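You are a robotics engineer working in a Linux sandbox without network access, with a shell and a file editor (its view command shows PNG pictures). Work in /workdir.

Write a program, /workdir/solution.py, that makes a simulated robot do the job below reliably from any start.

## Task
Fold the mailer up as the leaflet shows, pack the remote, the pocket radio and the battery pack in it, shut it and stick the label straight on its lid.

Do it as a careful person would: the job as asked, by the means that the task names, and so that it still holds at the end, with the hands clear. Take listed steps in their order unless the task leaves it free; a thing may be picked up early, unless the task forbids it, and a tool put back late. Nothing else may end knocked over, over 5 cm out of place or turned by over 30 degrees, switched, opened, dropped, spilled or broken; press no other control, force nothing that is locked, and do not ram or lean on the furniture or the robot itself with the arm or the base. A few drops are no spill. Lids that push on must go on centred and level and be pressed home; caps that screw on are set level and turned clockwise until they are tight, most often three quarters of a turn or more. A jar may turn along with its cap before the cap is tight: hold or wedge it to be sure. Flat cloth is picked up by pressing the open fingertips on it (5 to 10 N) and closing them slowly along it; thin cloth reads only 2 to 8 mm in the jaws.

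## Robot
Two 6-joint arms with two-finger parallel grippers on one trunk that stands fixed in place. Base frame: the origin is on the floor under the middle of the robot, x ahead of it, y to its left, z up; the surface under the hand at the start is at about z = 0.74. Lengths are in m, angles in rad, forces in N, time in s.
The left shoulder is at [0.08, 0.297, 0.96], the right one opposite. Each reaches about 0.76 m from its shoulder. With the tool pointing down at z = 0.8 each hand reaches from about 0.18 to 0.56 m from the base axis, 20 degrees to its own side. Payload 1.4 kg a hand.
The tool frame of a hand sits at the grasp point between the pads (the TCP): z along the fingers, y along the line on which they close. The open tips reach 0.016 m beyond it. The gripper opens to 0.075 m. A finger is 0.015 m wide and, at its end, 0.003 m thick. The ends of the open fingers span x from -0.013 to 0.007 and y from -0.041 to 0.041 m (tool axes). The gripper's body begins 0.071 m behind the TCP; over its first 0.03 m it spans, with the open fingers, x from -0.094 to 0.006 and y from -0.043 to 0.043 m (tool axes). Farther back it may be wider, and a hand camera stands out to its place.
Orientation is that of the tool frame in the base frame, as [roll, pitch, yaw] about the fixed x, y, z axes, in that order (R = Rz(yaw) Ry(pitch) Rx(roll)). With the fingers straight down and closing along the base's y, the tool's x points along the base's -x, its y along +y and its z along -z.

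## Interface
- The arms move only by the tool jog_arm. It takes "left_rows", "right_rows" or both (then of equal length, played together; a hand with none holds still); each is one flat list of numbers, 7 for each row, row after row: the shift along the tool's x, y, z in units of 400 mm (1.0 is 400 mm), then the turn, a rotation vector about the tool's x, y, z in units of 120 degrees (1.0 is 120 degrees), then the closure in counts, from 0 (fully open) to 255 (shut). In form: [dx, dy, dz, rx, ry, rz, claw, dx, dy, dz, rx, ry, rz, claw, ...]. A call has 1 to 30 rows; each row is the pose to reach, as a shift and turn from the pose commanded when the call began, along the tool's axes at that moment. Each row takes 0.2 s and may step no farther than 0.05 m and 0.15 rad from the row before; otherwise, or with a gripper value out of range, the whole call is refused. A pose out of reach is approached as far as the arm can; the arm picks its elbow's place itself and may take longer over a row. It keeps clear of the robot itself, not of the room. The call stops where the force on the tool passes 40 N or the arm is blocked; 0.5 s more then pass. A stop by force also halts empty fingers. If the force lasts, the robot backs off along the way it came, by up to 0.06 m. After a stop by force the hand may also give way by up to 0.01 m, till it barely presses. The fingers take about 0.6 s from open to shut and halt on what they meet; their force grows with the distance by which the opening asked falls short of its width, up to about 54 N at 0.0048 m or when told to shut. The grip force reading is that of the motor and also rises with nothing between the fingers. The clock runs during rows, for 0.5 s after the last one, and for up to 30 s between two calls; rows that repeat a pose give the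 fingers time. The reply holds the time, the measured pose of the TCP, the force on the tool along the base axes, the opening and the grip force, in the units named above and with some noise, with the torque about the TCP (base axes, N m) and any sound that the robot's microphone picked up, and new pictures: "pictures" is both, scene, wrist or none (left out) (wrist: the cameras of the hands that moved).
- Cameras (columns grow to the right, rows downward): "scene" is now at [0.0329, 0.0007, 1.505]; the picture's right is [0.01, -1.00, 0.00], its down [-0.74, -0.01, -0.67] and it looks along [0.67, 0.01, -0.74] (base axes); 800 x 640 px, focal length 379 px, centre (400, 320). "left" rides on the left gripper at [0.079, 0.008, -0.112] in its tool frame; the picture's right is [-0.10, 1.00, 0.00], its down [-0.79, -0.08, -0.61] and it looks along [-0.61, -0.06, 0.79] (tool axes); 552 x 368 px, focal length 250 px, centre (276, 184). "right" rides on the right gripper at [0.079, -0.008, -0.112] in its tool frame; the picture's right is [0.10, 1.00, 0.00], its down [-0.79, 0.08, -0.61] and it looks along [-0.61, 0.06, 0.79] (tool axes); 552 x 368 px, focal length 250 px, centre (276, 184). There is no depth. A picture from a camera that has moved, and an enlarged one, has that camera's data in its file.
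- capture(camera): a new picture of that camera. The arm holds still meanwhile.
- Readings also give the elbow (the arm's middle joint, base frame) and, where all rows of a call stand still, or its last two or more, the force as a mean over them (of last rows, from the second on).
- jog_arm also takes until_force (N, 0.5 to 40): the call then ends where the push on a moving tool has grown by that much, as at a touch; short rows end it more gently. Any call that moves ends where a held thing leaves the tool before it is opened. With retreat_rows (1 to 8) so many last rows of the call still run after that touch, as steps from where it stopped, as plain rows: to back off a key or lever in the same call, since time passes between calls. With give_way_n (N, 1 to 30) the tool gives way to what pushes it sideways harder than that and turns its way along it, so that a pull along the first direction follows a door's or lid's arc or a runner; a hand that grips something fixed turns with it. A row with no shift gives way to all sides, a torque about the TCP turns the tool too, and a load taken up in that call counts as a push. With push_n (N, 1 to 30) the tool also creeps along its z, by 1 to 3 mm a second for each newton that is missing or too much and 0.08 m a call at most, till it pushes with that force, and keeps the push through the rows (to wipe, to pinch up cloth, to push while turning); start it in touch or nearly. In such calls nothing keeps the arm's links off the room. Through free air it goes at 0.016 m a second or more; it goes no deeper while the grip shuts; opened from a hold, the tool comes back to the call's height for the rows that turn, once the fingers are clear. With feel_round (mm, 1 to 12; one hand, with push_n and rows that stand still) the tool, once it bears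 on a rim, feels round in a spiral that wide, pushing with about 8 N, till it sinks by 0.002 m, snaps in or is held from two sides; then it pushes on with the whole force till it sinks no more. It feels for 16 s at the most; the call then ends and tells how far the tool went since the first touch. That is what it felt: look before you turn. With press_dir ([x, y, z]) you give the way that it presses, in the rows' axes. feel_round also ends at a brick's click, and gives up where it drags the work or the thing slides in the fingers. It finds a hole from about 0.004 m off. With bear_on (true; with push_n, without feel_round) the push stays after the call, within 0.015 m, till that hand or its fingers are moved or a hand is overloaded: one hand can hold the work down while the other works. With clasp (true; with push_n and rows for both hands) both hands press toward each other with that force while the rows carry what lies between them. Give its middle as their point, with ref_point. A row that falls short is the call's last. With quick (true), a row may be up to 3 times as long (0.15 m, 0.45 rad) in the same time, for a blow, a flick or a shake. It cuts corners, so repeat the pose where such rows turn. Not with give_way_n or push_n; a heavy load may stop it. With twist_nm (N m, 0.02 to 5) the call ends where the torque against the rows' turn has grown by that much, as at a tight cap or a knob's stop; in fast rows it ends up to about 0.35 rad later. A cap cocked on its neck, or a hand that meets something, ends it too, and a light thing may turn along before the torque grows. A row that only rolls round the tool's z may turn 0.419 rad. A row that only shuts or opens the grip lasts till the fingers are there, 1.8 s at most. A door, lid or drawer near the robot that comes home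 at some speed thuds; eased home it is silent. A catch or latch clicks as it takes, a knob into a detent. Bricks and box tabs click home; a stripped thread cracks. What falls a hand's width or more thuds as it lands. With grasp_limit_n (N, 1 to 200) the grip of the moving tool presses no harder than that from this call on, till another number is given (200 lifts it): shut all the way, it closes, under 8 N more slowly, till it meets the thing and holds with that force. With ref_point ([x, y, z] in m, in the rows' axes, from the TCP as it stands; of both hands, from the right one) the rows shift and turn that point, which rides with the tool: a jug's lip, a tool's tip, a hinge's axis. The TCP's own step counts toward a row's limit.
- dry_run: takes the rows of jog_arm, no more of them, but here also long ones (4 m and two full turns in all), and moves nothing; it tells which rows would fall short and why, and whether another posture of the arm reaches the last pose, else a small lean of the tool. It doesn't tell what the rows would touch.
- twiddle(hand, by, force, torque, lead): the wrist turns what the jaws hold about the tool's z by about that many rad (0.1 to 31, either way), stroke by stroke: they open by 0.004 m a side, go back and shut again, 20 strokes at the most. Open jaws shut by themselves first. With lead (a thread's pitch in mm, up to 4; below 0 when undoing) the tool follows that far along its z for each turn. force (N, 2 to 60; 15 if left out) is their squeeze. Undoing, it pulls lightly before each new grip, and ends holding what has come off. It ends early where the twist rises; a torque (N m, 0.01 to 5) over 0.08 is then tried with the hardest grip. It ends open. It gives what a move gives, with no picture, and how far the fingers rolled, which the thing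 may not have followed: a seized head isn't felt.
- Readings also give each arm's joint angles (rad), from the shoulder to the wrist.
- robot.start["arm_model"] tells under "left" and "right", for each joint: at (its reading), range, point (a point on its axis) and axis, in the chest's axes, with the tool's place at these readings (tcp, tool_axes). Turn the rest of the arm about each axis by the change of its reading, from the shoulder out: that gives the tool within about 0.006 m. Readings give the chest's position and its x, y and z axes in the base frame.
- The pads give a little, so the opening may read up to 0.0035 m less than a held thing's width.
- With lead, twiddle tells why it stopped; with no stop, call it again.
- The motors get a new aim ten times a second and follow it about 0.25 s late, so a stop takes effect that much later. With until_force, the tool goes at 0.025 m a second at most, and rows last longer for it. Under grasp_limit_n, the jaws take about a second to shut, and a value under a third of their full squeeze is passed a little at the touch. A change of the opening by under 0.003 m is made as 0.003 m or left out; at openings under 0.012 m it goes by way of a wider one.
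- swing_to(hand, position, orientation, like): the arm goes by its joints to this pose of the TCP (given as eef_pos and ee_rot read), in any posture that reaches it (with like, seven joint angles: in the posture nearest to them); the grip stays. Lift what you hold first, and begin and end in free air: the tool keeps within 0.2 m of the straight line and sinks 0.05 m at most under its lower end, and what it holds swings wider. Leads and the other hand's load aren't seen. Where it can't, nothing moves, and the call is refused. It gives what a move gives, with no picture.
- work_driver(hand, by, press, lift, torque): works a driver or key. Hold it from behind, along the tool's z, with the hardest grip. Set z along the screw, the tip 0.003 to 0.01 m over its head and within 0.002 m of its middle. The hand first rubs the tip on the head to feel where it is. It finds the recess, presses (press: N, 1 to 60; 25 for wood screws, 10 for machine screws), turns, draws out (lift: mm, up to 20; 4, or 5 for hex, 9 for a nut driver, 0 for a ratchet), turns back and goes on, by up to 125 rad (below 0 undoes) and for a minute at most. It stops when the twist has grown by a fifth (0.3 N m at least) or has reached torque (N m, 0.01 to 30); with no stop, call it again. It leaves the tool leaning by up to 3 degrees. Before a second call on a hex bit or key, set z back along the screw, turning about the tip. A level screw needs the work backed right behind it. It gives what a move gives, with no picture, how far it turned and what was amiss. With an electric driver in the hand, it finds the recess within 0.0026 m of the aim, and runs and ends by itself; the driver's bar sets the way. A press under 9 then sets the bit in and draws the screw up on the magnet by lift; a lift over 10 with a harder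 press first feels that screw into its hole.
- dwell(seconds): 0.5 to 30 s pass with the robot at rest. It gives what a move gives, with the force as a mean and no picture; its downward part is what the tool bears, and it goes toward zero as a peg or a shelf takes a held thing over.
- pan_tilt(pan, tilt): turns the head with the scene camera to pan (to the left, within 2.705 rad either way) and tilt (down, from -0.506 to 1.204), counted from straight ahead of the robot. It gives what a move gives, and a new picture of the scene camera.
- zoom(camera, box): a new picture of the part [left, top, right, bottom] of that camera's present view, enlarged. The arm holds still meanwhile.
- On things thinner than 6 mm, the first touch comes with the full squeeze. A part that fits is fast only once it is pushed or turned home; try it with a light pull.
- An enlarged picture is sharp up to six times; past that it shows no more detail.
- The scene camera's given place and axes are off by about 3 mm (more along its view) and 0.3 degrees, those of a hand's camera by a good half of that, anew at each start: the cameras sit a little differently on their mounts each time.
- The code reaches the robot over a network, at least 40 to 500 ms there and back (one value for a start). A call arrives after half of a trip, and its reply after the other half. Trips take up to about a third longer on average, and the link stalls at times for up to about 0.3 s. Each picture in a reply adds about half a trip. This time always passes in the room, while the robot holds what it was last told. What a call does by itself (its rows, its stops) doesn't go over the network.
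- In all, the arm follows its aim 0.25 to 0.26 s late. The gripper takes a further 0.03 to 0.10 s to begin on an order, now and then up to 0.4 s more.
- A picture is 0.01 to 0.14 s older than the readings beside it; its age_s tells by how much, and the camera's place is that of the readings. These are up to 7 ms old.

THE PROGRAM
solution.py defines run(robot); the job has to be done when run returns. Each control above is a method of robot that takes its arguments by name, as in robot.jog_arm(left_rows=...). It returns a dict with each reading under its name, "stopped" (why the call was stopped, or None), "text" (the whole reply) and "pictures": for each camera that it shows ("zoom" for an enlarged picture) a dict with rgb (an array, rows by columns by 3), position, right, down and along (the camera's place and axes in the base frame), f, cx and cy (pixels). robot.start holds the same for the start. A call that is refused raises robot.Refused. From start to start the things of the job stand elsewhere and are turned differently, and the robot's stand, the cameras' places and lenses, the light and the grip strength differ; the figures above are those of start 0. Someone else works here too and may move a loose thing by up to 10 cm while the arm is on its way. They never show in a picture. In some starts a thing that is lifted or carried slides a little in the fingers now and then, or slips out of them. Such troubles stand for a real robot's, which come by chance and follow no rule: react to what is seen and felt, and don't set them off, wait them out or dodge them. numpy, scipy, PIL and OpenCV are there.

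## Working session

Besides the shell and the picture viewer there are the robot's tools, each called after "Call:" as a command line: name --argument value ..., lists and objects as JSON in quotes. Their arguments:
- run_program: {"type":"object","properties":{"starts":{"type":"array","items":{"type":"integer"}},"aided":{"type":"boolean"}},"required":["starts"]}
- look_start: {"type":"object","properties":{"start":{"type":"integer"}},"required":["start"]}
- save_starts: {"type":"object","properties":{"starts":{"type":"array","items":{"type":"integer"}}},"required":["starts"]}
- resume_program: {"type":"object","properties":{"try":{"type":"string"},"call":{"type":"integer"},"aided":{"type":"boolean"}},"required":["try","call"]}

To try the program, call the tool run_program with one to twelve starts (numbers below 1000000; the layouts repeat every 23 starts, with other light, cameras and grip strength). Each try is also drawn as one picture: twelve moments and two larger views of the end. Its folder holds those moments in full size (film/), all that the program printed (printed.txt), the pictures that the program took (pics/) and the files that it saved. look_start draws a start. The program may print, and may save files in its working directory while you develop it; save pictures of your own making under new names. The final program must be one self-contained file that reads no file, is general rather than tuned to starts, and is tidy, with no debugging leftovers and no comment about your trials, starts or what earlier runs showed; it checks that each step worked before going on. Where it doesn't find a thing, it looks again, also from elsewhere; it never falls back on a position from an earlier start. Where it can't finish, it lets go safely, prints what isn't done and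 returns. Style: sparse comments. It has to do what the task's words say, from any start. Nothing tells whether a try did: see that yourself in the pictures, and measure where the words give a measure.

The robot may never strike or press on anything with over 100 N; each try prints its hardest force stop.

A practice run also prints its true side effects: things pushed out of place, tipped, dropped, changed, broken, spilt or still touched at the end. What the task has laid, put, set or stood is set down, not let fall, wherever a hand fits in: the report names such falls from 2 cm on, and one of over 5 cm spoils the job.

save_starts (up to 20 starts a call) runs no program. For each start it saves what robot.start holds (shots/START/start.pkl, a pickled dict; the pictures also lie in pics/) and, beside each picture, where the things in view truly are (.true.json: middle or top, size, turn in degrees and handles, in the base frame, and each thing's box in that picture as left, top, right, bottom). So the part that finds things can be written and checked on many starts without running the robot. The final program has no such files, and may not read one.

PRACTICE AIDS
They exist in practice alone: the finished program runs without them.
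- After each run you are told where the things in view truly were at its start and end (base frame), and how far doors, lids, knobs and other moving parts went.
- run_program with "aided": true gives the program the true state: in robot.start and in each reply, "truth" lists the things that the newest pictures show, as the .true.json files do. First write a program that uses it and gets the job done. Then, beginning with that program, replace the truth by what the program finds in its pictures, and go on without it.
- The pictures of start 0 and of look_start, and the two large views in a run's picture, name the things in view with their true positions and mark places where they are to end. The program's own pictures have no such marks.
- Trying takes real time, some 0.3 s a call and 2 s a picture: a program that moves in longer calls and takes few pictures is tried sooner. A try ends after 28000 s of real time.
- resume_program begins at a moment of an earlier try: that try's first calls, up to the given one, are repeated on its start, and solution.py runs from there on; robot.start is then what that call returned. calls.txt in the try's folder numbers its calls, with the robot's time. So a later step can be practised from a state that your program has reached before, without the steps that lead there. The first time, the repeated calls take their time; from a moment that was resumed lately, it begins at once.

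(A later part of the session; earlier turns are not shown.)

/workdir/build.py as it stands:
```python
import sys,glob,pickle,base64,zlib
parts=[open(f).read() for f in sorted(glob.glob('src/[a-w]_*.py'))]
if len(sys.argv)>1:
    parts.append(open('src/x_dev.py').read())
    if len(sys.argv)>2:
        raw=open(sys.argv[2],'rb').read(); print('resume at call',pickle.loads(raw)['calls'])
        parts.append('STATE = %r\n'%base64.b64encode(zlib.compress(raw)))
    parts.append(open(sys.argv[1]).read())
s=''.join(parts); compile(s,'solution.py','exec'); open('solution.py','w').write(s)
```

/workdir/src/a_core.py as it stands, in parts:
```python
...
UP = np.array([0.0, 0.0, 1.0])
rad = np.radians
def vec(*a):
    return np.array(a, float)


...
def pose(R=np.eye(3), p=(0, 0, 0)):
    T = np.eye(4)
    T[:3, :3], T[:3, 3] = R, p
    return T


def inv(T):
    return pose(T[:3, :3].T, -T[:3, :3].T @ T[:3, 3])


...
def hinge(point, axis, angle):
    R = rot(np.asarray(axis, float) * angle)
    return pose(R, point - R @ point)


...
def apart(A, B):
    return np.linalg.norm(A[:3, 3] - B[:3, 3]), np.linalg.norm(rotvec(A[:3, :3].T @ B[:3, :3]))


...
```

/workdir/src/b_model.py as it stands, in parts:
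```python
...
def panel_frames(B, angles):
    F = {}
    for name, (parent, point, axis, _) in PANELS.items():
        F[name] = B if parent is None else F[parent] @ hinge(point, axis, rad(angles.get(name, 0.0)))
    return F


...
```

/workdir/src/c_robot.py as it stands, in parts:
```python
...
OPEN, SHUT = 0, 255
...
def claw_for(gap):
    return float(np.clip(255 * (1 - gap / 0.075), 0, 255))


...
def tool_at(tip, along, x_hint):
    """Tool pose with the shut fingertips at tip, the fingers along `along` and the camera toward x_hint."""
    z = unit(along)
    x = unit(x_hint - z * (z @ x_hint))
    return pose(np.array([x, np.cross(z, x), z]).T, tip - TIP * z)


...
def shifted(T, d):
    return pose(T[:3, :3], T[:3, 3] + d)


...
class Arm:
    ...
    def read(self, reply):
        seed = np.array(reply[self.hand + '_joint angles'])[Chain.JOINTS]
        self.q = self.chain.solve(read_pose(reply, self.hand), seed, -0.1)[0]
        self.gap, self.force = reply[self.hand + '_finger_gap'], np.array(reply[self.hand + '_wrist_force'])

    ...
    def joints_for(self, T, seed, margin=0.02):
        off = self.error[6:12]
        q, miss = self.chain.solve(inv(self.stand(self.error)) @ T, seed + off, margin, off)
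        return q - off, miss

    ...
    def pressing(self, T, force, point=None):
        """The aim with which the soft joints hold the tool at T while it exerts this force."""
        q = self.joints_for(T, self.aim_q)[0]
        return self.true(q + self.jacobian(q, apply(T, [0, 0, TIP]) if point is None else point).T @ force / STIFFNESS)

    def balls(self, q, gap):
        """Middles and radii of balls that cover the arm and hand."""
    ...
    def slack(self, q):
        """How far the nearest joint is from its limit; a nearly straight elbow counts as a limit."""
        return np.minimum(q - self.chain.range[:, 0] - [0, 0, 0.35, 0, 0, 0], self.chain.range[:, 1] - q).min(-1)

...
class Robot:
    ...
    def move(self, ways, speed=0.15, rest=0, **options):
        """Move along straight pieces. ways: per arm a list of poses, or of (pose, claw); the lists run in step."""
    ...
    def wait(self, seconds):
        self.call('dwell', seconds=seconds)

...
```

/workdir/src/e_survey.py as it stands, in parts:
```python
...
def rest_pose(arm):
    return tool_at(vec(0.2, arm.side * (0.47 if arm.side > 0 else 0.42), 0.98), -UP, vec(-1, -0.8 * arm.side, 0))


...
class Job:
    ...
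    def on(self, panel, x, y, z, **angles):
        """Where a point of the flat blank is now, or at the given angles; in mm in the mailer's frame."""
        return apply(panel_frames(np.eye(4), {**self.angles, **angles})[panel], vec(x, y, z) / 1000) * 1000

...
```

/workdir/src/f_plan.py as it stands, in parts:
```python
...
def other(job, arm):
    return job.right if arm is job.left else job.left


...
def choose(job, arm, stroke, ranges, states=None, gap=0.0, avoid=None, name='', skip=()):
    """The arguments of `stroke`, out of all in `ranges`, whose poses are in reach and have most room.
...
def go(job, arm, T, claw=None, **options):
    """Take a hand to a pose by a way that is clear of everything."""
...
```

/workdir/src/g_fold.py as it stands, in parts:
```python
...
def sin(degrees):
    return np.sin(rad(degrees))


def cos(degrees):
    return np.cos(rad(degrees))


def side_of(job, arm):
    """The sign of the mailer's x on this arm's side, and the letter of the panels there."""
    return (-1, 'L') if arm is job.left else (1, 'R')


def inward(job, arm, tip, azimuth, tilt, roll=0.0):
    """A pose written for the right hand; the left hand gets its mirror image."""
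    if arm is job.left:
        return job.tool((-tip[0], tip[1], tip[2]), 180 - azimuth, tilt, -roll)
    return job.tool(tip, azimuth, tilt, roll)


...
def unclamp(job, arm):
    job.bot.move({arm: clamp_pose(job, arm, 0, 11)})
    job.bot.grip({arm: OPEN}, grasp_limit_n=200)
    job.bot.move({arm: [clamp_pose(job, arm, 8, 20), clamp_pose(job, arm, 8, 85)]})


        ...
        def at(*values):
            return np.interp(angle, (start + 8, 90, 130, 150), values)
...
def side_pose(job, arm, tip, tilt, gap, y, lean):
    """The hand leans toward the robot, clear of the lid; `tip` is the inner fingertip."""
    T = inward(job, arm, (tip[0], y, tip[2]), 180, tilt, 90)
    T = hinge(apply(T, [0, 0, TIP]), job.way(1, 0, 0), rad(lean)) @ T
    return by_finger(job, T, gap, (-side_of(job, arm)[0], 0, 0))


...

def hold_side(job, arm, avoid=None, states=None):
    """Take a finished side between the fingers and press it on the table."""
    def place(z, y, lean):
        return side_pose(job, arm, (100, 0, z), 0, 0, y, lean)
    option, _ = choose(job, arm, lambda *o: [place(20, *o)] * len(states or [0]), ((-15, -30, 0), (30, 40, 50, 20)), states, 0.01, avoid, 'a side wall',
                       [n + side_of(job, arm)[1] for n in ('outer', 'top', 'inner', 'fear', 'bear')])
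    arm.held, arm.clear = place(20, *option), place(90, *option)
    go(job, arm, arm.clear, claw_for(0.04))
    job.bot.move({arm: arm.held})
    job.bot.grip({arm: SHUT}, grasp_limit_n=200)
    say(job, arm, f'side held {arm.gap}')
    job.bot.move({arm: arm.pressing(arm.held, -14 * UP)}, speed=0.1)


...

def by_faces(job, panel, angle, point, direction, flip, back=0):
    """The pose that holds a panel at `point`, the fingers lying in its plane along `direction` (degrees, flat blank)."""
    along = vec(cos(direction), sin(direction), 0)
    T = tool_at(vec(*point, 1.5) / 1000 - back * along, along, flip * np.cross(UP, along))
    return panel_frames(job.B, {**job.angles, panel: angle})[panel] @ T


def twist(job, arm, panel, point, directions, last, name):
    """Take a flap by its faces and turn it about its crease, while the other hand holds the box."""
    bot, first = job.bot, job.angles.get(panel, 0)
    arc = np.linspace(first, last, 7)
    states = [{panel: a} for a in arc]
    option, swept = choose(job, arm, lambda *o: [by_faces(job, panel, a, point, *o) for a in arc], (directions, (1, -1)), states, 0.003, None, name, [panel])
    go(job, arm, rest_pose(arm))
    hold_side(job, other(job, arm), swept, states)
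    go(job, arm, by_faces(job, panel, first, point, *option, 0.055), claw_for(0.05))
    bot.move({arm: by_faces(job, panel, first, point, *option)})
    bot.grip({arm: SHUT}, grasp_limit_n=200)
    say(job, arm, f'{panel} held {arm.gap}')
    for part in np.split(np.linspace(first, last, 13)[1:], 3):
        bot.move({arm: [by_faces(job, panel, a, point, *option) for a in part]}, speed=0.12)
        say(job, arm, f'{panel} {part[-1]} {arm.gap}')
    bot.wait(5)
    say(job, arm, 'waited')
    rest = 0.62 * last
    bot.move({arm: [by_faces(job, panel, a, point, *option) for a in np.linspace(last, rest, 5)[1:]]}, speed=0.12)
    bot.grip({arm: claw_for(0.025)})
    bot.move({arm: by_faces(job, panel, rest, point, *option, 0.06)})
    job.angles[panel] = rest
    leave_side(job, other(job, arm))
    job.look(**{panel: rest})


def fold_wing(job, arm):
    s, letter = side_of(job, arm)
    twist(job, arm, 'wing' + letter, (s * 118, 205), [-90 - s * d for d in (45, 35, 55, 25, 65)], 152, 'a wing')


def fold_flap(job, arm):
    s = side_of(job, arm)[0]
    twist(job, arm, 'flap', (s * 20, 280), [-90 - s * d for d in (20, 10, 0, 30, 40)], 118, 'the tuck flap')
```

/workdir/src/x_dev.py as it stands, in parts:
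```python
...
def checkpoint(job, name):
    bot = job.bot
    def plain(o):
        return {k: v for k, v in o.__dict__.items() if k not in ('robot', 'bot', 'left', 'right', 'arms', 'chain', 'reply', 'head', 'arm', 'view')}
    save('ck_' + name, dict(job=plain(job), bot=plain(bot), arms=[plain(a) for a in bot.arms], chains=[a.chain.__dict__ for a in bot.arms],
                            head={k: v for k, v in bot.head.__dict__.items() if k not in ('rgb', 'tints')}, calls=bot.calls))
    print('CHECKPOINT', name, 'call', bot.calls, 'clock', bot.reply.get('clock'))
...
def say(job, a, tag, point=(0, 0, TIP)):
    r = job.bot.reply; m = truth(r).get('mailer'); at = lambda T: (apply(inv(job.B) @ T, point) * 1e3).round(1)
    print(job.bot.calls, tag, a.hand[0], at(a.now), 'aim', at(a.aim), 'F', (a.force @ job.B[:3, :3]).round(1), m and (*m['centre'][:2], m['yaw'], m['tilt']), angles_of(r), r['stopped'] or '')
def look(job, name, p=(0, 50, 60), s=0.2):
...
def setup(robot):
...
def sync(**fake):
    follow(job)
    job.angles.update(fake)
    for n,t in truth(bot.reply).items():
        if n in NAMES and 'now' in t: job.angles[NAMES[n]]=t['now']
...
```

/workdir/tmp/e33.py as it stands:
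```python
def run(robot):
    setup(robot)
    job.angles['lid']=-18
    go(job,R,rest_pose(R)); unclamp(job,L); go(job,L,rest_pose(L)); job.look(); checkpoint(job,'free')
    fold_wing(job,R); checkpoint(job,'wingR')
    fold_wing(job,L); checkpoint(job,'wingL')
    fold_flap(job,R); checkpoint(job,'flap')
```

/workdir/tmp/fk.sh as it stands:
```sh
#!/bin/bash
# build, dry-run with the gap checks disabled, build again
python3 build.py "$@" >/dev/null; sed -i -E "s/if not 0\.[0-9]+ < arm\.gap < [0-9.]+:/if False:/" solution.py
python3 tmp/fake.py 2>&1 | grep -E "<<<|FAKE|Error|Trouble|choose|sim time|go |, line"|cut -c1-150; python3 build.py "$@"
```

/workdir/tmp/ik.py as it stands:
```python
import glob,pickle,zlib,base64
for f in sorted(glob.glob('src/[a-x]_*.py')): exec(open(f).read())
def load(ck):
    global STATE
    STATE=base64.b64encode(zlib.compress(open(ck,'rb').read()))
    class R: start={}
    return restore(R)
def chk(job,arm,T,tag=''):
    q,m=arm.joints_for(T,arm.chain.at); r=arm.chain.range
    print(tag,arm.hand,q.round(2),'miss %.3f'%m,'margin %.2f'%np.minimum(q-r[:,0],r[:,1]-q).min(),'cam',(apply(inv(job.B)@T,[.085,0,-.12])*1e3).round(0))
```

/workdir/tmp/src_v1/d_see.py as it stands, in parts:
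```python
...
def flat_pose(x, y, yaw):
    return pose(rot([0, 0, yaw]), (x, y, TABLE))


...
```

```bash
cd /workdir && cat > tmp/t40.py <<'EOF'
exec(open('tmp/ik.py').read())
job=load('runs/040_start5/ck_sideR.pkl'); L,R=job.left,job.right
job.angles['lid']=0
A=np.arange(0,171,10)
for bx in (0.42,0.36):
  for by,yaw in ((0,-90),(0,-60),(0,-120),(-0.1,-90),(0.1,-90)):
    job.B=flat_pose(bx,by,rad(yaw))
    for flip in (1,-1):
        out=[]
        for d in (15,30,45,60,75):
            q,m=R.joints_for(np.array([by_faces(job,'wingR',a,(118,205),-90-d,flip) for a in A]),R.chain.at)
            ok=(m<0.001)&(R.slack(q)>0.05)
            out.append(''.join('#' if o else '.' for o in ok))
        print(bx,by,yaw,flip,*out)
EOF
python3 tmp/t40.py
```

```text
0.42 0 -90 1 #################. ################.. ###############... ###############... ##############....
0.42 0 -90 -1 ##..........####.. ##..........###... ##..........##.... ##..........#..... #.................
0.42 0 -60 1 ...#############.. ..###############. ..###############. ..###############. ..###############.
0.42 0 -60 -1 ..##...........##. ..###..........#.. ..##............#. ..##...........#.. ..##...........##.
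0.42 0 -120 1 ###############... ##############.... #############..... ############...... ###########.......
0.42 0 -120 -1 .........######... .........#####.... ........#####..... .........###...... .........#........
0.42 -0.1 -90 1 ################## ################## #################. ################.. .##############...
0.42 -0.1 -90 -1 ###..........##### ###..........##### ###..........####. ###..........##... .##..........#....
0.42 0.1 -90 1 ############...... #############..... #############..... #############..... #############.....
0.42 0.1 -90 -1 #..........##..... #..........#...... #..........#...... ............#..... ............#.....
0.36 0 -90 1 ################## #################. ################.. ###############... ##############....
0.36 0 -90 -1 ##..........###### ##.........#####.. ##.........#####.. ##.........###.... #...........#.....
0.36 0 -60 1 ################## ################## .################# .################. ..###############.
0.36 0 -60 -1 ####...........### ####..........#### .###..........#### .###..........###. ..##...........##.
0.36 0 -120 1 ##############.... ##############.... ############...... ###########....... ##...#####........
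0.36 0 -120 -1 ........#########. ........######.... ........#####..... ........####...... ........###.......
0.36 -0.1 -90 1 ################## ################## #################. ################.. .##############...
0.36 -0.1 -90 -1 ###..........##### ###.........###### ####........#####. ###.........####.. ###..........##...
0.36 0.1 -90 1 ###############... ##############.... ##############.... #############..... #############.....
0.36 0.1 -90 -1 ...........####... ...........###.... #.........####.... ...........##..... ...........#......
```

```bash
cd /workdir && python3 - <<'EOF'
s=open('src/g_fold.py').read()
i=s.index("def hold_side(job, arm"); j=s.index("def by_faces(")
s=s[:i]+'''def side_grip(job, arm, avoid=None, states=None):
    """Where to hold a finished side: the place along it, and the hand's lean."""
    return choose(job, arm, lambda *o: [side_pose(job, arm, (100, 0, 20), 0, 0, *o)] * len(states or [0]), ((-15, -30, 0), (30, 40, 50, 20)), states, 0.01, avoid,
                  'a side wall', [n + side_of(job, arm)[1] for n in ('outer', 'top', 'inner', 'fear', 'bear')])[0]


def hold_side(job, arm, grip):
    """Take a finished side between the fingers and press it on the table."""
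    arm.held, arm.clear = (side_pose(job, arm, (100, 0, z), 0, 0, *grip) for z in (20, 88))
    go(job, arm, arm.clear, claw_for(0.04))
    job.bot.move({arm: arm.held})
    job.bot.grip({arm: SHUT}, grasp_limit_n=200)
    say(job, arm, f'side held {arm.gap}')


def carry(job, arm, goal):
    """The holding hand takes the box to a new place and presses it down there."""
    step = goal @ inv(job.B)
    way = [shifted(T, 0.006 * UP) for T in (arm.held, step @ arm.held)] if max(np.divide(apart(job.B, goal), (0.005, 0.03))) > 1 else []
    arm.held, arm.clear, job.B = step @ arm.held, step @ arm.clear, goal
    job.bot.move({arm: way + [arm.held]}, speed=0.12)
    job.bot.move({arm: arm.pressing(arm.held, -14 * UP)}, speed=0.1)
    say(job, arm, 'carried'); sync()


def leave_side(job, arm):
    job.bot.move({arm: arm.held})
    job.bot.grip({arm: claw_for(0.035)})
    job.bot.move({arm: arm.clear})


'''+s[j:]
i=s.index("def twist(job, arm"); j=s.index("    go(job, arm, by_faces(job, panel, first, point, *option, 0.055)")
s=s[:i]+'''def twist(job, arm, panel, point, directions, last, name, place):
    """Take a flap by its faces and turn it about its crease, while the other hand holds the box."""
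    bot, first, holder = job.bot, job.angles.get(panel, 0), other(job, arm)
    arc = np.linspace(first, last, 7)
    states = [{panel: a} for a in arc]
    here, job.B = job.B, place
    option, swept = choose(job, arm, lambda *o: [by_faces(job, panel, a, point, *o) for a in arc], (directions, (1, -1)), states, 0.003, None, name, [panel])
    grip = side_grip(job, holder, swept, states)
    job.B = here
    go(job, arm, rest_pose(arm))
    hold_side(job, holder, grip)
    carry(job, holder, place)
'''+s[j:]
s=s.replace("(45, 35, 55, 25, 65)], 152, 'a wing')","(45, 35, 55, 25, 65)], 152, 'a wing', flat_pose(0.36, -0.03 * s, rad(-90 + 15 * s)))")
s=s.replace("118, 'the tuck flap')","118, 'the tuck flap', flat_pose(0.40, 0, rad(-90)))")
open('src/g_fold.py','w').write(s)
EOF
tmp/fk.sh tmp/e33.py runs/040_start5/ck_sideR.pkl
```

```text
sim time 12.400000000000002
  File "/workdir/tmp/fake.py", line 52, in <module>
  File "<string>", line 1548, in run
  File "<string>", line 1394, in fold_wing
  File "<string>", line 1368, in twist
  File "<string>", line 810, in choose
Trouble: the right arm cannot reach a wing
resume at call 224
```

```bash
cd /workdir && cat > tmp/t40.py <<'EOF'
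exec(open('tmp/ik.py').read())
job=load('runs/040_start5/ck_sideR.pkl'); L,R=job.left,job.right
A=np.arange(0,171,10)
for lid in (-18,0,15):
  job.angles['lid']=lid
  for bx,by,yaw in ((0.36,-0.03,-75),(0.36,-0.03,-90),(0.36,0.05,-75),(0.36,0.05,-60),(0.33,0.05,-75)):
        job.B=flat_pose(bx,by,rad(yaw))
        out=[]
        for d in (15,30,45,60,75):
            q,m=R.joints_for(np.array([by_faces(job,'wingR',a,(118,205),-90-d,1) for a in A]),R.chain.at)
            ok=(m<0.001)&(R.slack(q)>0.05)
            out.append(''.join('#' if o else '.' for o in ok))
        print(lid,bx,by,yaw,*out)
EOF
python3 tmp/t40.py; python3 - <<'EOF'
import pickle
for n in ('sideR','wingR'): print(pickle.load(open(f'/workdir/runs/040_start5/ck_{n}.pkl','rb'))['job']['angles'])
EOF
```

```text
-18 0.36 -0.03 -75 ......####........ ..############.... ..#############... .##############... .##############...
-18 0.36 -0.03 -90 .############..... ##############.... ###############... ###############... ##############....
-18 0.36 0.05 -75 .................. ...#########...... .#############.... .#############.... .#############....
-18 0.36 0.05 -60 .................. ......#####....... ...###########.... ..#############... ..##############..
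-18 0.33 0.05 -75 .................. ..###########..... .#############.... ##############.... ##############....
0 0.36 -0.03 -75 ################## ################## #################. ################.. .##############...
0 0.36 -0.03 -90 ################## #################. ################.. ###############... ##############....
0 0.36 0.05 -75 #################. ################.. ################.. ###############... ###############...
0 0.36 0.05 -60 .################. .################. .################. .###############.. .###############..
0 0.33 0.05 -75 ################## #################. ################.. ###############... ##############....
15 0.36 -0.03 -75 ################## ################## #################. ################.. .###........##....
15 0.36 -0.03 -90 #################. ################.. ###############... ##############.... ###........#......
15 0.36 0.05 -75 ################## #################. ################.. ###############... ####.......##.....
15 0.36 0.05 -60 ################## ################## ################## .################. ..####......####..
15 0.33 0.05 -75 ################## #################. ################.. ###############... ####.......##.....
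{'fearR': 89.6, 'innerR': 97.7, 'topR': 81.6, 'outerR': 89.6, 'innerL': 92.9, 'front': 89.7, 'topL': 86.4, 'outerL': 89.6, 'fearL': 89.6, 'bearL': 89.6, 'bearR': 89.6, 'back': 90, 'wingL': -1.8, 'lid': -18.0, 'flap': -1.3, 'wingR': 0.0}
{'fearR': 89.6, 'innerR': 97.5, 'topR': 81.8, 'outerR': 89.6, 'innerL': 93.0, 'front': 90.4, 'topL': 86.4, 'outerL': 89.6, 'fearL': 89.6, 'bearL': 89.6, 'bearR': 89.6, 'back': 90, 'wingL': -1.8, 'lid': -18.0, 'flap': -1.3, 'wingR': 20.2}
```

```bash
cd /workdir && python3 - <<'EOF'
s=open('src/g_fold.py').read()
i=s.index("def by_faces("); j=s.index("def fold_wing(")
s=s[:i]+'''def by_faces(job, panel, state, point, direction, flip, back=0):
    """The pose that holds a panel at `point`, the fingers lying in its plane along `direction` (degrees, flat blank)."""
    along = vec(cos(direction), sin(direction), 0)
    T = tool_at(vec(*point, 1.5) / 1000 - back * along, along, flip * np.cross(UP, along))
    return panel_frames(job.B, {**job.angles, **state})[panel] @ T


def twist(job, arm, panel, point, directions, last, name, place):
    """Take a flap by its faces and turn it about its crease, while the other hand holds the box."""
    bot, first, holder = job.bot, job.angles.get(panel, 0), other(job, arm)

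    def state(angle):
        return {panel: angle, 'lid': np.interp(angle, (first, first + 60), (job.angles.get('lid', 0), 0))}

    def held(angle, *option):
        return by_faces(job, panel, state(angle), point, *option)
    arc = np.linspace(first, last, 7)
    states = [state(a) for a in arc]
    here, job.B = job.B, place
    option, swept = choose(job, arm, lambda *o: [held(a, *o) for a in arc], (directions, (1, -1)), states, 0.003, None, name, [panel])
    grip = side_grip(job, holder, swept, states)
    job.B = here
    go(job, arm, rest_pose(arm))
    hold_side(job, holder, grip)
    carry(job, holder, place)
    go(job, arm, held(first, *option, 0.055), claw_for(0.05))
    bot.move({arm: held(first, *option)})
    bot.grip({arm: SHUT}, grasp_limit_n=200)
    say(job, arm, f'{panel} held {arm.gap}')
    for part in np.split(np.linspace(first, last, 13)[1:], 3):
        bot.move({arm: [held(a, *option) for a in part]}, speed=0.12)
        say(job, arm, f'{panel} {part[-1]} {arm.gap}')
    bot.wait(5)
    say(job, arm, 'waited')
    rest = 0.62 * last
    bot.move({arm: [held(a, *option) for a in np.linspace(last, rest, 5)[1:]]}, speed=0.12)
    bot.grip({arm: claw_for(0.025)})
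    bot.move({arm: held(rest, *option, 0.06)})
    job.angles.update(state(rest))
    leave_side(job, holder)
    job.look(**{panel: rest})


'''+s[j:]
s=s.replace("rad(-90 + 15 * s)","rad(-90 + 4 * s)")
open('src/g_fold.py','w').write(s)
EOF
tmp/fk.sh tmp/e33.py runs/040_start5/ck_sideR.pkl
```

```text
  choose a wing right [-135, 1] room -23 slack 0.11 flap:-23@6/body3 lid:3@6/fin12
  choose a side wall left [-15, 40] room -20 slack 0.76 stand:-20@0/body12 arm:-19@0/arm7 front:-4@0/fin12
   call 235 rows 6 zbody L 36 R 271  jmargin L 0.76 R 0.15 clear [355. -14.] <<<<<<
   call 236 rows 3 zbody L 4 R 271  jmargin L 0.72 R 0.15 clear [353. -45.] <<<<<<
sim time 24.599999999999998
  File "/workdir/tmp/fake.py", line 52, in <module>
  File "<string>", line 1554, in run
  File "<string>", line 1400, in fold_wing
  File "<string>", line 1380, in twist
  File "<string>", line 825, in go
  File "<string>", line 498, in note_miss
Trouble: a pose is out of the right arm's reach (-1, 0.072)
resume at call 224
```

```bash
cd /workdir && cat > tmp/t40.py <<'EOF'
exec(open('tmp/ik.py').read())
job=load('runs/040_start5/ck_sideR.pkl'); L,R=job.left,job.right
A=np.arange(0,141,10)
for lid in (-10,0,10):
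  for bx,by,yaw in ((0.36,0,-90),(0.42,0,-90),(0.39,0.1,-90),(0.39,-0.1,-90)):
      job.B=flat_pose(bx,by,rad(yaw))
      for flip in (1,-1):
        out=[]
        for d in (0,15,30,45,60,75):
            q,m=R.joints_for(np.array([by_faces(job,'flap',dict(flap=a,lid=lid),(20,280),-90-d,flip) for a in A]),R.chain.at)
            ok=(m<0.001)&(R.slack(q)>0.05)
            out.append(''.join('#' if o else '.' for o in ok))
        print('%4d %.2f %5.2f %4d %2d'%(lid,bx,by,yaw,flip),*out)
EOF
python3 tmp/t40.py
```

```text
 -10 0.36  0.00  -90  1 ...########.... ..########..... .#########..... ##########..... ##########..... ##########.....
 -10 0.36  0.00  -90 -1 ........##..... ......####..... ##########..... ##########..... ...#######..... ......#####....
 -10 0.42  0.00  -90  1 ...########.... ..#########.... ..########..... .#########..... ##########..... ##########.....
 -10 0.42  0.00  -90 -1 .......###..... ..########..... .#########..... ##########..... ###########.... .....#######...
 -10 0.39  0.10  -90  1 .....######.... ....#######.... ..#########.... .##########.... ###########.... ###########....
 -10 0.39  0.10  -90 -1 .........##.... .......####.... ......#####.... ......#####.... ......#####.... .......######..
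 -10 0.39 -0.10  -90  1 ..########..... .#########..... .#########..... ##########..... ##########..... ##########.....
 -10 0.39 -0.10  -90 -1 ..########..... .#########..... ##########..... ##########..... ##########..... ###########....
   0 0.36  0.00  -90  1 .#########..... #########...... #########...... #########...... #########...... ########.......
   0 0.36  0.00  -90 -1 ........#...... ......###...... #..######...... #########...... ...######...... .....####......
   0 0.42  0.00  -90  1 ..########..... .#########..... #########...... #########...... #########...... #########......
   0 0.42  0.00  -90 -1 .......##...... ##.######...... #########...... #########...... .#########..... ....#######....
   0 0.39  0.10  -90  1 ....######..... ..########..... .#########..... ##########..... #########...... ##########.....
   0 0.39  0.10  -90 -1 ........##..... .......###..... ......####..... .....#####..... .....#####..... ......#####....
   0 0.39 -0.10  -90  1 .########...... #########...... #########...... #########...... #########...... #########......
   0 0.39 -0.10  -90 -1 #########...... #########...... #########...... #########...... #########...... #########......
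  10 0.36  0.00  -90  1 #########...... ########....... ########....... ########....... #######........ #######........
  10 0.36  0.00  -90 -1 .......#....... .....###....... ...#####....... .#######....... ..######....... ....####.......
  10 0.42  0.00  -90  1 .########...... ########....... ########....... ########....... ########....... ########.......
  10 0.42  0.00  -90 -1 ......##....... ....####....... ########....... ########....... .#######....... ...######......
  10 0.39  0.10  -90  1 ..#######...... .########...... #########...... ########....... ########....... ########.......
  10 0.39  0.10  -90 -1 .......##...... ......###...... .....###....... ....####....... ....#####...... .....#####.....
  10 0.39 -0.10  -90  1 ########....... ########....... ########....... #######........ #######........ #######........
  10 0.39 -0.10  -90 -1 ########....... ########....... ########....... ########....... ########....... ########.......
```

```bash
cd /workdir && python3 - <<'EOF'
s=open('src/g_fold.py').read()
i=s.index("def twist(job, arm")
s=s[:i]
s=s.replace("    arm.held, arm.clear, job.B = step @ arm.held, step @ arm.clear, goal\n","    arm.held, job.B = step @ arm.held, goal\n")
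open('src/g_fold.py','w').write(s)
open('src/h_shut.py','w').write('''

# ---------------------------------------------------------------- the lid
def wing_pose(job, arm, angle, tilt, back=0):
    s, letter = side_of(job, arm)
    lid = np.interp(angle, (0, 50), (job.angles.get('lid', 0), 0))
    return by_faces(job, 'wing' + letter, {'wing' + letter: angle, 'lid': lid}, (s * 120, 203), -90 - s * tilt, s, back)


def take_wing(job, arm, tilt):
    angle = job.angles.get('wing' + side_of(job, arm)[1], 0)
    go(job, arm, wing_pose(job, arm, angle, tilt, 0.045), claw_for(0.05))
    job.bot.move({arm: wing_pose(job, arm, angle, tilt)})
    job.bot.grip({arm: SHUT}, grasp_limit_n=200)
    say(job, arm, f'wing held {arm.gap}')


def crease_lid(job):
    """The left hand holds a wing while the right turns the tuck flap; then both turn the wings."""
    bot, left, right = job.bot, job.left, job.right
    arc = np.linspace(0, 96, 5)
    tilts = {arm: choose(job, arm, lambda tilt: [wing_pose(job, arm, 0, tilt, 0.045)] + [wing_pose(job, arm, a, tilt) for a in arc], ((62, 55, 70, 48),),
                         [{'flap': 48, 'lid': 0}] * 6, 0.003, None, 'a wing', ['wingL', 'wingR'])[0][0] for arm in bot.arms}
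    take_wing(job, left, tilts[left])

    def flap(angle, *option):
        return by_faces(job, 'flap', {'flap': angle}, (30, 282), *option)
    option, _ = choose(job, right, lambda *o: [flap(0, *o, 0.04)] + [flap(a, *o) for a in (0, 40, 85)], ((-135, -120, -150), (1, -1)),
                       [{'flap': a} for a in (0, 0, 40, 85)], 0.003, left.balls(left.q, 0), 'the tuck flap', ['flap'])
    go(job, right, flap(0, *option, 0.04), claw_for(0.05))
    bot.move({right: flap(0, *option)})
    bot.grip({right: SHUT}, grasp_limit_n=200)
    say(job, right, f'flap held {right.gap}')
    for part in np.split(np.linspace(0, 85, 10)[1:], 3):
        bot.move({right: [flap(a, *option) for a in part]}, speed=0.12)
        say(job, right, f'flap {part[-1]} {right.gap}')
    bot.wait(4)
    say(job, right, 'waited')
    bot.move({right: [flap(a, *option) for a in (65, 50)]})
    bot.grip({right: claw_for(0.025)})
    bot.move({right: flap(50, *option, 0.05)})
    job.look(flap=48)
    checkpoint(job, 'flap')
    take_wing(job, right, tilts[right])
    for part in np.split(np.linspace(0, 96, 10)[1:], 3):
        bot.move({arm: [wing_pose(job, arm, a, tilts[arm]) for a in part] for arm in bot.arms}, speed=0.12)
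        say(job, right, f'wings {part[-1]} {right.gap}')
    bot.wait(4)
    bot.move({arm: [wing_pose(job, arm, a, tilts[arm]) for a in (75, 56)] for arm in bot.arms})
    bot.grip({arm: claw_for(0.025) for arm in bot.arms})
    bot.move({arm: wing_pose(job, arm, 56, tilts[arm], 0.05) for arm in bot.arms})
    job.look(wingL=55, wingR=55, lid=0)


def pinch_wings(job):
    """With one finger behind the lid, each hand pushes its wing over and squeezes it, so that it stays turned in."""
    bot = job.bot

    def pinch(arm, angle, tilt, roll, out=0):
        gap = (42 * sin(angle) + 9 if angle > 90 else 51) / 1000
        T = inward(job, arm, (92 + 42 * cos(angle) + out, 69 - 500 * gap, 140), 180, tilt, roll)
        return hinge(job.at(0, 64, 66.7), job.way(1, 0, 0), rad(job.angles.get('lid', 0))) @ T, claw_for(gap)
    options = {arm: choose(job, arm, lambda *o: [pinch(arm, 45, *o, 20)[0], pinch(arm, 160, *o)[0]], ((55, 62, 48, 40), (0, 180)), [{}, {}], 0.03, None,
                           'a wing', ['wingL', 'wingR'])[0] for arm in bot.arms}
    for arm in bot.arms:
        go(job, arm, *pinch(arm, 45, *options[arm], 20))
    for part in ((45, 70, 90), (110, 130), (145, 160)):
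        bot.move({arm: [pinch(arm, a, *options[arm]) for a in part] for arm in bot.arms}, speed=0.08, rest=2)
        say(job, job.right, f'pinch {part[-1]} {job.right.gap}')
    bot.wait(5)
    bot.move({arm: [pinch(arm, a, *options[arm]) for a in (145, 130, 110, 90, 70)] + [pinch(arm, 45, *options[arm], 20)] for arm in bot.arms}, speed=0.12)
    job.look(wingL=92, wingR=92)
''')
EOF
cat > tmp/e33.py <<'EOF'
def run(robot):
    setup(robot)
    job.angles['lid']=-18
    go(job,R,rest_pose(R)); carry(job,L,flat_pose(0.37,0,-np.pi/2)); unclamp(job,L); go(job,L,rest_pose(L)); job.look(); checkpoint(job,'free')
    crease_lid(job); checkpoint(job,'creased')
    pinch_wings(job); checkpoint(job,'wings')
EOF
tmp/fk.sh tmp/e33.py runs/040_start5/ck_sideR.pkl
```

```text
sim time 16.0
  File "/workdir/tmp/fake.py", line 52, in <module>
  File "<string>", line 1582, in run
  File "<string>", line 1383, in crease_lid
  File "<string>", line 810, in choose
Trouble: the left arm cannot reach a wing
resume at call 224
```

```bash
cd /workdir && cat > tmp/t40.py <<'EOF'
exec(open('tmp/ik.py').read())
job=load('runs/040_start5/ck_sideR.pkl'); L,R=job.left,job.right
A=np.arange(0,111,15)
for lid in (-18,-8,0,10):
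  job.angles['lid']=lid
  for bx,by,yaw in ((0.33,0,-90),(0.37,0,-90),(0.41,0,-90),(0.37,0.05,-90),(0.37,0.05,-80)):
      job.B=flat_pose(bx,by,rad(yaw))
      out=[]
      for arm in (L,R):
        for d in (40,48,55,62,70):
            q,m=arm.joints_for(np.array([wing_pose(job,arm,0,d,0.045)]+[wing_pose(job,arm,a,d) for a in A]),R.chain.at)
            ok=(m<0.001)&(arm.slack(q)>0.05)
            out.append(''.join('#' if o else '.' for o in ok))
        out.append('|')
      print('%4d %.2f %5.2f %4d'%(lid,bx,by,yaw),*out)
EOF
python3 tmp/t40.py
```

```text
 -18 0.33  0.00  -90 .######## ######### ######### ######### ######### | ######### ######### ######### ######### ######### |
 -18 0.37  0.00  -90 ..####### .######## .######## .######## .######## | .######## ######### ######### ######### ######### |
 -18 0.41  0.00  -90 ..####### ..####### ..####### .######## .######## | ..####### .######## .######## .######## .######## |
 -18 0.37  0.05  -90 ..####### ..####### ..####### ..####### ..####### | ######### ######### ######### ######### ######### |
 -18 0.37  0.05  -80 .######## ######### ######### ######### ######### | ..####### ..####### .######## .######## .######## |
  -8 0.33  0.00  -90 ######### ######### ######### ######### ######### | ######### ######### ######### ######### ######### |
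  -8 0.37  0.00  -90 ######### ######### ######### ######### ######### | ######### ######### ######### ######### ######### |
  -8 0.41  0.00  -90 .######## ######### ######### ######### ######### | ######### ######### ######### ######### ######### |
  -8 0.37  0.05  -90 ######### ######### ######### .######## .######## | ######### ######### ######### ######### ######### |
  -8 0.37  0.05  -80 ######### ######### ######### ######### ######### | ######### ######### ######### ######### ######### |
   0 0.33  0.00  -90 ######### ######### ######### ######### ######### | ######### ######### ######### ######### ######### |
   0 0.37  0.00  -90 ######### ######### ######### ######### ######### | ######### ######### ######### ######### ######### |
   0 0.41  0.00  -90 ######### ######### ######### ######### ######### | ######### ######### ######### ######### ######### |
   0 0.37  0.05  -90 ######### ######### ######### ######### .######## | ######### ######### ######### ######### ######### |
   0 0.37  0.05  -80 ######### ######### ######### ######### ######### | ######### ######### ######### ######### ######### |
  10 0.33  0.00  -90 ######### ######### ######### ######### ######### | ######### ######### ######### ######### ######### |
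  10 0.37  0.00  -90 ######### ######### ######### ######### ######### | ######### ######### ######### ######### ######### |
  10 0.41  0.00  -90 ######### ######### ######### ######### ######### | ######### ######### ######### ######### ######### |
  10 0.37  0.05  -90 ######### ######### ######### ######### .######## | ######### ######### ######### ######### ######### |
  10 0.37  0.05  -80 ######### ######### ######### ######### ######### | ######### ######### ######### ######### ######### |
```

```bash
cd /workdir && sed -i 's/carry(job,L,flat_pose(0.37,0,-np.pi\/2))/carry(job,L,flat_pose(0.345,-0.01,-np.pi\/2))/' tmp/e33.py && tmp/fk.sh tmp/e33.py runs/040_start5/ck_sideR.pkl
```

```text
  choose a wing left [70] room 11 slack 0.11
  choose a wing right [70] room 11 slack 0.13
sim time 16.0
  File "/workdir/tmp/fake.py", line 52, in <module>
  File "<string>", line 1582, in run
  File "<string>", line 1385, in crease_lid
  File "<string>", line 1373, in take_wing
  File "<string>", line 825, in go
  File "<string>", line 498, in note_miss
Trouble: a pose is out of the left arm's reach (-1, 0.005)
resume at call 224
```

```bash
cd /workdir && cat > tmp/e33.py <<'EOF'
def run(robot):
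    setup(robot)
    job.angles['lid']=-18
    tip=lambda a,x=70: inward(job,R,job.on('lid',x,215,-3,lid=a),170,50,45)
    go(job,R,tip(-28,170),SHUT); bot.move({R:[tip(-28),tip(0),tip(22)]},speed=0.1,rest=10); say(job,R,'up'); bot.move({R:[tip(-15),tip(-15,170)]}); job.look(lid=0)
    go(job,R,rest_pose(R)); carry(job,L,flat_pose(0.36,0,-np.pi/2)); unclamp(job,L); go(job,L,rest_pose(L)); job.look(); checkpoint(job,'free')
    crease_lid(job); checkpoint(job,'creased')
    pinch_wings(job); checkpoint(job,'wings')
EOF
tmp/fk.sh tmp/e33.py runs/040_start5/ck_sideR.pkl
```

```text
  choose a wing left [70] room 11 slack 0.32
  choose a wing right [70] room 11 slack 0.30
  choose the tuck flap right [-120, 1] room 12 slack 0.06
  choose a wing left [55, 180] room 6 slack 0.18
  choose a wing right [55, 180] room 6 slack 0.15
sim time 108.10000000000001
resume at call 224
```

Call:
resume_program --try "040_start5" --call 224 --aided true

```text
start 5: the program crashed; ended at 541 s after 15 calls; force stops 0; side effects: parcel left dust is still touched; picture: runs/041_start5/film.png
truly, at the start (base frame, m): mailer middle [0.365, -0.052, 0.741], turned -82.0 degrees; remote middle [0.586, 0.256, 0.748], turned 99.0 degrees; mailer inside top [0.369, -0.051, 0.743], turned -82.0 degrees; pocket radio middle [0.322, 0.414, 0.749], turned 83.0 degrees; battery pack middle [0.488, 0.218, 0.748], turned -44.0 degrees; label middle [0.594, -0.294, 0.815], turned -107.0 degrees; mailer front wall middle [0.27, -0.065, 0.741], turned to 0.0 degrees (shut 90.0, open 0.0); mailer right front ear middle [0.289, -0.192, 0.741], turned to -0.0 degrees (shut 90.0, open 0.0); mailer right outer wall middle [0.384, -0.186, 0.741], turned to 0.0 degrees (shut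 90.0, open 0.0); mailer back wall middle [0.461, -0.038, 0.741], turned to -0.0 degrees (shut 90.0, open 0.0); mailer right wall top middle [0.389, -0.222, 0.741], turned to 0.0 degrees (shut 90.0, open 0.0); mailer left front ear middle [0.253, 0.062, 0.741], turned to -0.0 degrees (shut 90.0, open 0.0); mailer left outer wall middle [0.346, 0.083, 0.741], turned to 0.0 degrees (shut 90.0, open 0.0); mailer right back ear middle [0.477, -0.166, 0.741], turned to 0.0 degrees (shut 90.0, open 0.0); mailer right inner wall middle [0.394, -0.257, 0.741], turned to 0.0 degrees (shut 90.0, open 0.0); mailer left wall top middle [0.341, 0.119, 0.741], turned to 0.0 degrees (shut 90.0, open 0.0)
truly, at the end (base frame, m): mailer middle [0.354, -0.004, 0.742], turned -91.0 degrees; remote middle [0.586, 0.256, 0.748], turned 99.0 degrees; mailer inside top [0.358, -0.004, 0.743], turned -91.0 degrees; pocket radio middle [0.322, 0.414, 0.749], turned 83.0 degrees; battery pack middle [0.489, 0.219, 0.748], turned -43.0 degrees; label middle [0.594, -0.294, 0.815], turned -107.0 degrees; mailer left lid wing middle [0.419, 0.111, 0.87], turned to -1.8 degrees (shut 90.0, open 0.0); mailer left wall top middle [0.356, 0.096, 0.807], turned to 86.4 degrees (shut 90.0, open 0.0); mailer left outer wall middle [0.356, 0.099, 0.774], turned to 89.6 degrees (shut 90.0, open 0.0); mailer left inner wall middle [0.356, 0.092, 0.775], turned to 93.0 degrees (shut 90.0, open 0.0); mailer lid middle [0.416, -0.005, 0.869], turned to -0.1 degrees (shut 90.0, open 0.0); mailer left front ear middle [0.321, 0.097, 0.773], turned to 89.6 degrees (shut 90.0, open 0.0); mailer tuck flap middle [0.416, -0.005, 0.96], turned to -1.3 degrees (shut 90.0, open 0.0); mailer back wall middle [0.418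, -0.005, 0.774], turned to 90.8 degrees (shut 90.0, open 0.0); mailer front wall middle [0.29, -0.003, 0.774], turned to 90.2 degrees (shut 90.0, open 0.0); mailer right lid wing middle [0.414, -0.122, 0.87], turned to 1.4 degrees (shut 90.0, open 0.0)
truly, parts that move: mailer front wall turns from 90 (shut) to 0 (open) degrees: 0 at the start, 0 to 91.2 on the way, 90.2 at the end; mailer right front ear turns from 90 (shut) to 0 (open) degrees: -0 at the start, -0 to 90.8 on the way, 89.6 at the end; mailer right outer wall turns from 90 (shut) to 0 (open) degrees: 0 at the start, 0 to 90.4 on the way, 89.6 at the end; mailer back wall turns from 90 (shut) to 0 (open) degrees: -0 at the start, -0 to 91.2 on the way, 90.8 at the end; mailer right wall top turns from 90 (shut) to 0 (open) degrees: 0 at the start, 0 to 99.6 on the way, 81.7 at the end; mailer left front ear turns from 90 (shut) to 0 (open) degrees: -0 at the start, -0 to 90 on the way, 89.6 at the end; mailer left outer wall turns from 90 (shut) to 0 (open) degrees: 0 at the start, 0 to 90.4 on the way, 89.6 at the end; mailer right back ear turns from 90 (shut) to 0 (open) degrees: 0 at the start, 0 to 91.5 on the way, 89.6 at the end
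226 up r [ 71.8  50.3 151.1] aim [ 70.   36.  147.9] F [0.8 4.6 0.7] (0.423, -0.052, -93.0, 2) {'front': 91, 'wingR': 3, 'fearL': 90, 'lid': 12, 'innerL': 93, 'outerL': 90, 'topL': 86, 'topR': 82, 'flap': -2, 'bearL': 90, 'bearR': 90, 'back': 91} 
228 LOOK 0 lid {'front': 90, 'fearL': 90, 'innerL': 93, 'outerL': 90, 'topL': 86, 'bearL': 90, 'back': 91, 'fearR': 90, 'innerR': 98, 'outerR': 90, 'topR': 82}
231 carried l [-23.6 -66.9   4.4] aim [-55.7 -89.4 -25.1] F [-4.8 -2.4 15.2] (0.355, -0.003, -91.0, 0) {'front': 90, 'fearL': 90, 'innerL': 93, 'outerL': 90, 'topL': 86, 'bearL': 90, 'back': 91, 'fearR': 90, 'innerR': 98, 'outerR': 90, 'topR': 82} 
236 LOOK 1  {'topR': 82, 'fearR': 90, 'outerR': 90, 'innerR': 98, 'bearR': 90, 'wingL': -2, 'topL': 86}
CHECKPOINT free call 236 clock None
  choose a wing left [70] room 11 slack 0.31
  choose a wing right [70] room 11 slack 0.26
239 wing held 0.0019 l [-121.    61.6  139.6] aim [-120.    62.8  140.5] F [-0.4  1.1 -0.5] (0.354, -0.004, -91.0, 0) {'wingL': -2, 'topL': 86, 'bearL': 90, 'outerL': 90, 'innerL': 93, 'fearL': 90, 'back': 91, 'front': 90} 
Traceback (most recent call last):
  File "solution.py", line 1584, in run
    crease_lid(job); checkpoint(job,'creased')
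    ~~~~~~~~~~^^^^^
  File "solution.py", line 1389, in crease_lid
    option, _ = choose(job, right, lambda *o: [flap(0, *o, 0.04)] + [flap(a, *o) for a in (0, 40, 85)], ((-135, -120, -150), (1, -1)),
                ~~~~~~^^^^^^^^^^^^^^^^^^^^^^^^^^^^^^^^^^^^^^^^^^^^^^^^^^^^^^^^^^^^^^^^^^^^^^^^^^^^^^^^^^^^^^^^^^^^^^^^^^^^^^^^^^^^^^^^
  File "solution.py", line 810, in choose
    raise Trouble(f'the {arm.hand} arm cannot reach {name}')
<run_path>.Trouble: the right arm cannot reach the tuck flap
```

```bash
cd /workdir && cat > tmp/pr.sh <<'EOF'
#!/bin/bash
# print a run's log without the settled panels
cut -c1-420 runs/$1*/printed.txt | grep -v "^  ! .*held thing" | sed -E "s/'(front|back|[fb]ear[LR]|outer[LR])': (89|90|91),? ?//g; ${2:+s/'(top|inner)[LR]': [0-9]+,? ?//g;} s/'//g; s/; the commanded pose.*//" | cut -c1-230
EOF
chmod +x tmp/pr.sh; tmp/pr.sh 041 1
```

```text
226 up r [ 71.8  50.3 151.1] aim [ 70.   36.  147.9] F [0.8 4.6 0.7] (0.423, -0.052, -93.0, 2) {wingR: 3, lid: 12, flap: -2, } 
228 LOOK 0 lid {}
231 carried l [-23.6 -66.9   4.4] aim [-55.7 -89.4 -25.1] F [-4.8 -2.4 15.2] (0.355, -0.003, -91.0, 0) {} 
236 LOOK 1  {wingL: -2, }
CHECKPOINT free call 236 clock None
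  choose a wing left [70] room 11 slack 0.31
  choose a wing right [70] room 11 slack 0.26
239 wing held 0.0019 l [-121.    61.6  139.6] aim [-120.    62.8  140.5] F [-0.4  1.1 -0.5] (0.354, -0.004, -91.0, 0) {wingL: -2, } 
Traceback (most recent call last):
  File "solution.py", line 1584, in run
    crease_lid(job); checkpoint(job,creased)
    ~~~~~~~~~~^^^^^
  File "solution.py", line 1389, in crease_lid
    option, _ = choose(job, right, lambda *o: [flap(0, *o, 0.04)] + [flap(a, *o) for a in (0, 40, 85)], ((-135, -120, -150), (1, -1)),
                ~~~~~~^^^^^^^^^^^^^^^^^^^^^^^^^^^^^^^^^^^^^^^^^^^^^^^^^^^^^^^^^^^^^^^^^^^^^^^^^^^^^^^^^^^^^^^^^^^^^^^^^^^^^^^^^^^^^^^^
  File "solution.py", line 810, in choose
    raise Trouble(fthe {arm.hand} arm cannot reach {name})
<run_path>.Trouble: the right arm cannot reach the tuck flap
```

```bash
cd /workdir && python3 - <<'EOF'
s=open('src/h_shut.py').read()
s=s.replace("[flap(a, *o) for a in (0, 40, 85)], ((-135, -120, -150), (1, -1)),","[flap(a, *o) for a in (0, 40, 72)], ((-135, -120, -150), (1, -1)),")
s=s.replace("for a in (0, 0, 40, 85)]","for a in (0, 0, 40, 72)]")
s=s.replace("""    go(job, right, flap(0, *option, 0.04)""","""    last = next(a for a in range(100, 0, -2) if right.slack(right.joints_for(flap(a, *option), right.chain.at, -0.3)[0]) > 0.06)
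    go(job, right, flap(0, *option, 0.04)""")
s=s.replace("np.linspace(0, 85, 10)","np.linspace(0, last, 10)")
s=s.replace("for a in (65, 50)]","for a in (62, 46)]").replace("flap(50, *option, 0.05)","flap(46, *option, 0.05)")
open('src/h_shut.py','w').write(s)
EOF
cat > tmp/e34.py <<'EOF'
def run(robot):
    setup(robot)
    crease_lid(job); checkpoint(job,'creased')
    pinch_wings(job); checkpoint(job,'wings')
EOF
tmp/fk.sh tmp/e34.py runs/041_start5/ck_free.pkl
```

```text
  choose a wing left [70] room 11 slack 0.31
  choose a wing right [70] room 11 slack 0.26
  choose the tuck flap right [-135, 1] room 44 slack 0.30
  choose a wing left [55, 180] room 9 slack 0.19
  choose a wing right [55, 180] room 9 slack 0.14
sim time 80.69999999999999
resume at call 236
```

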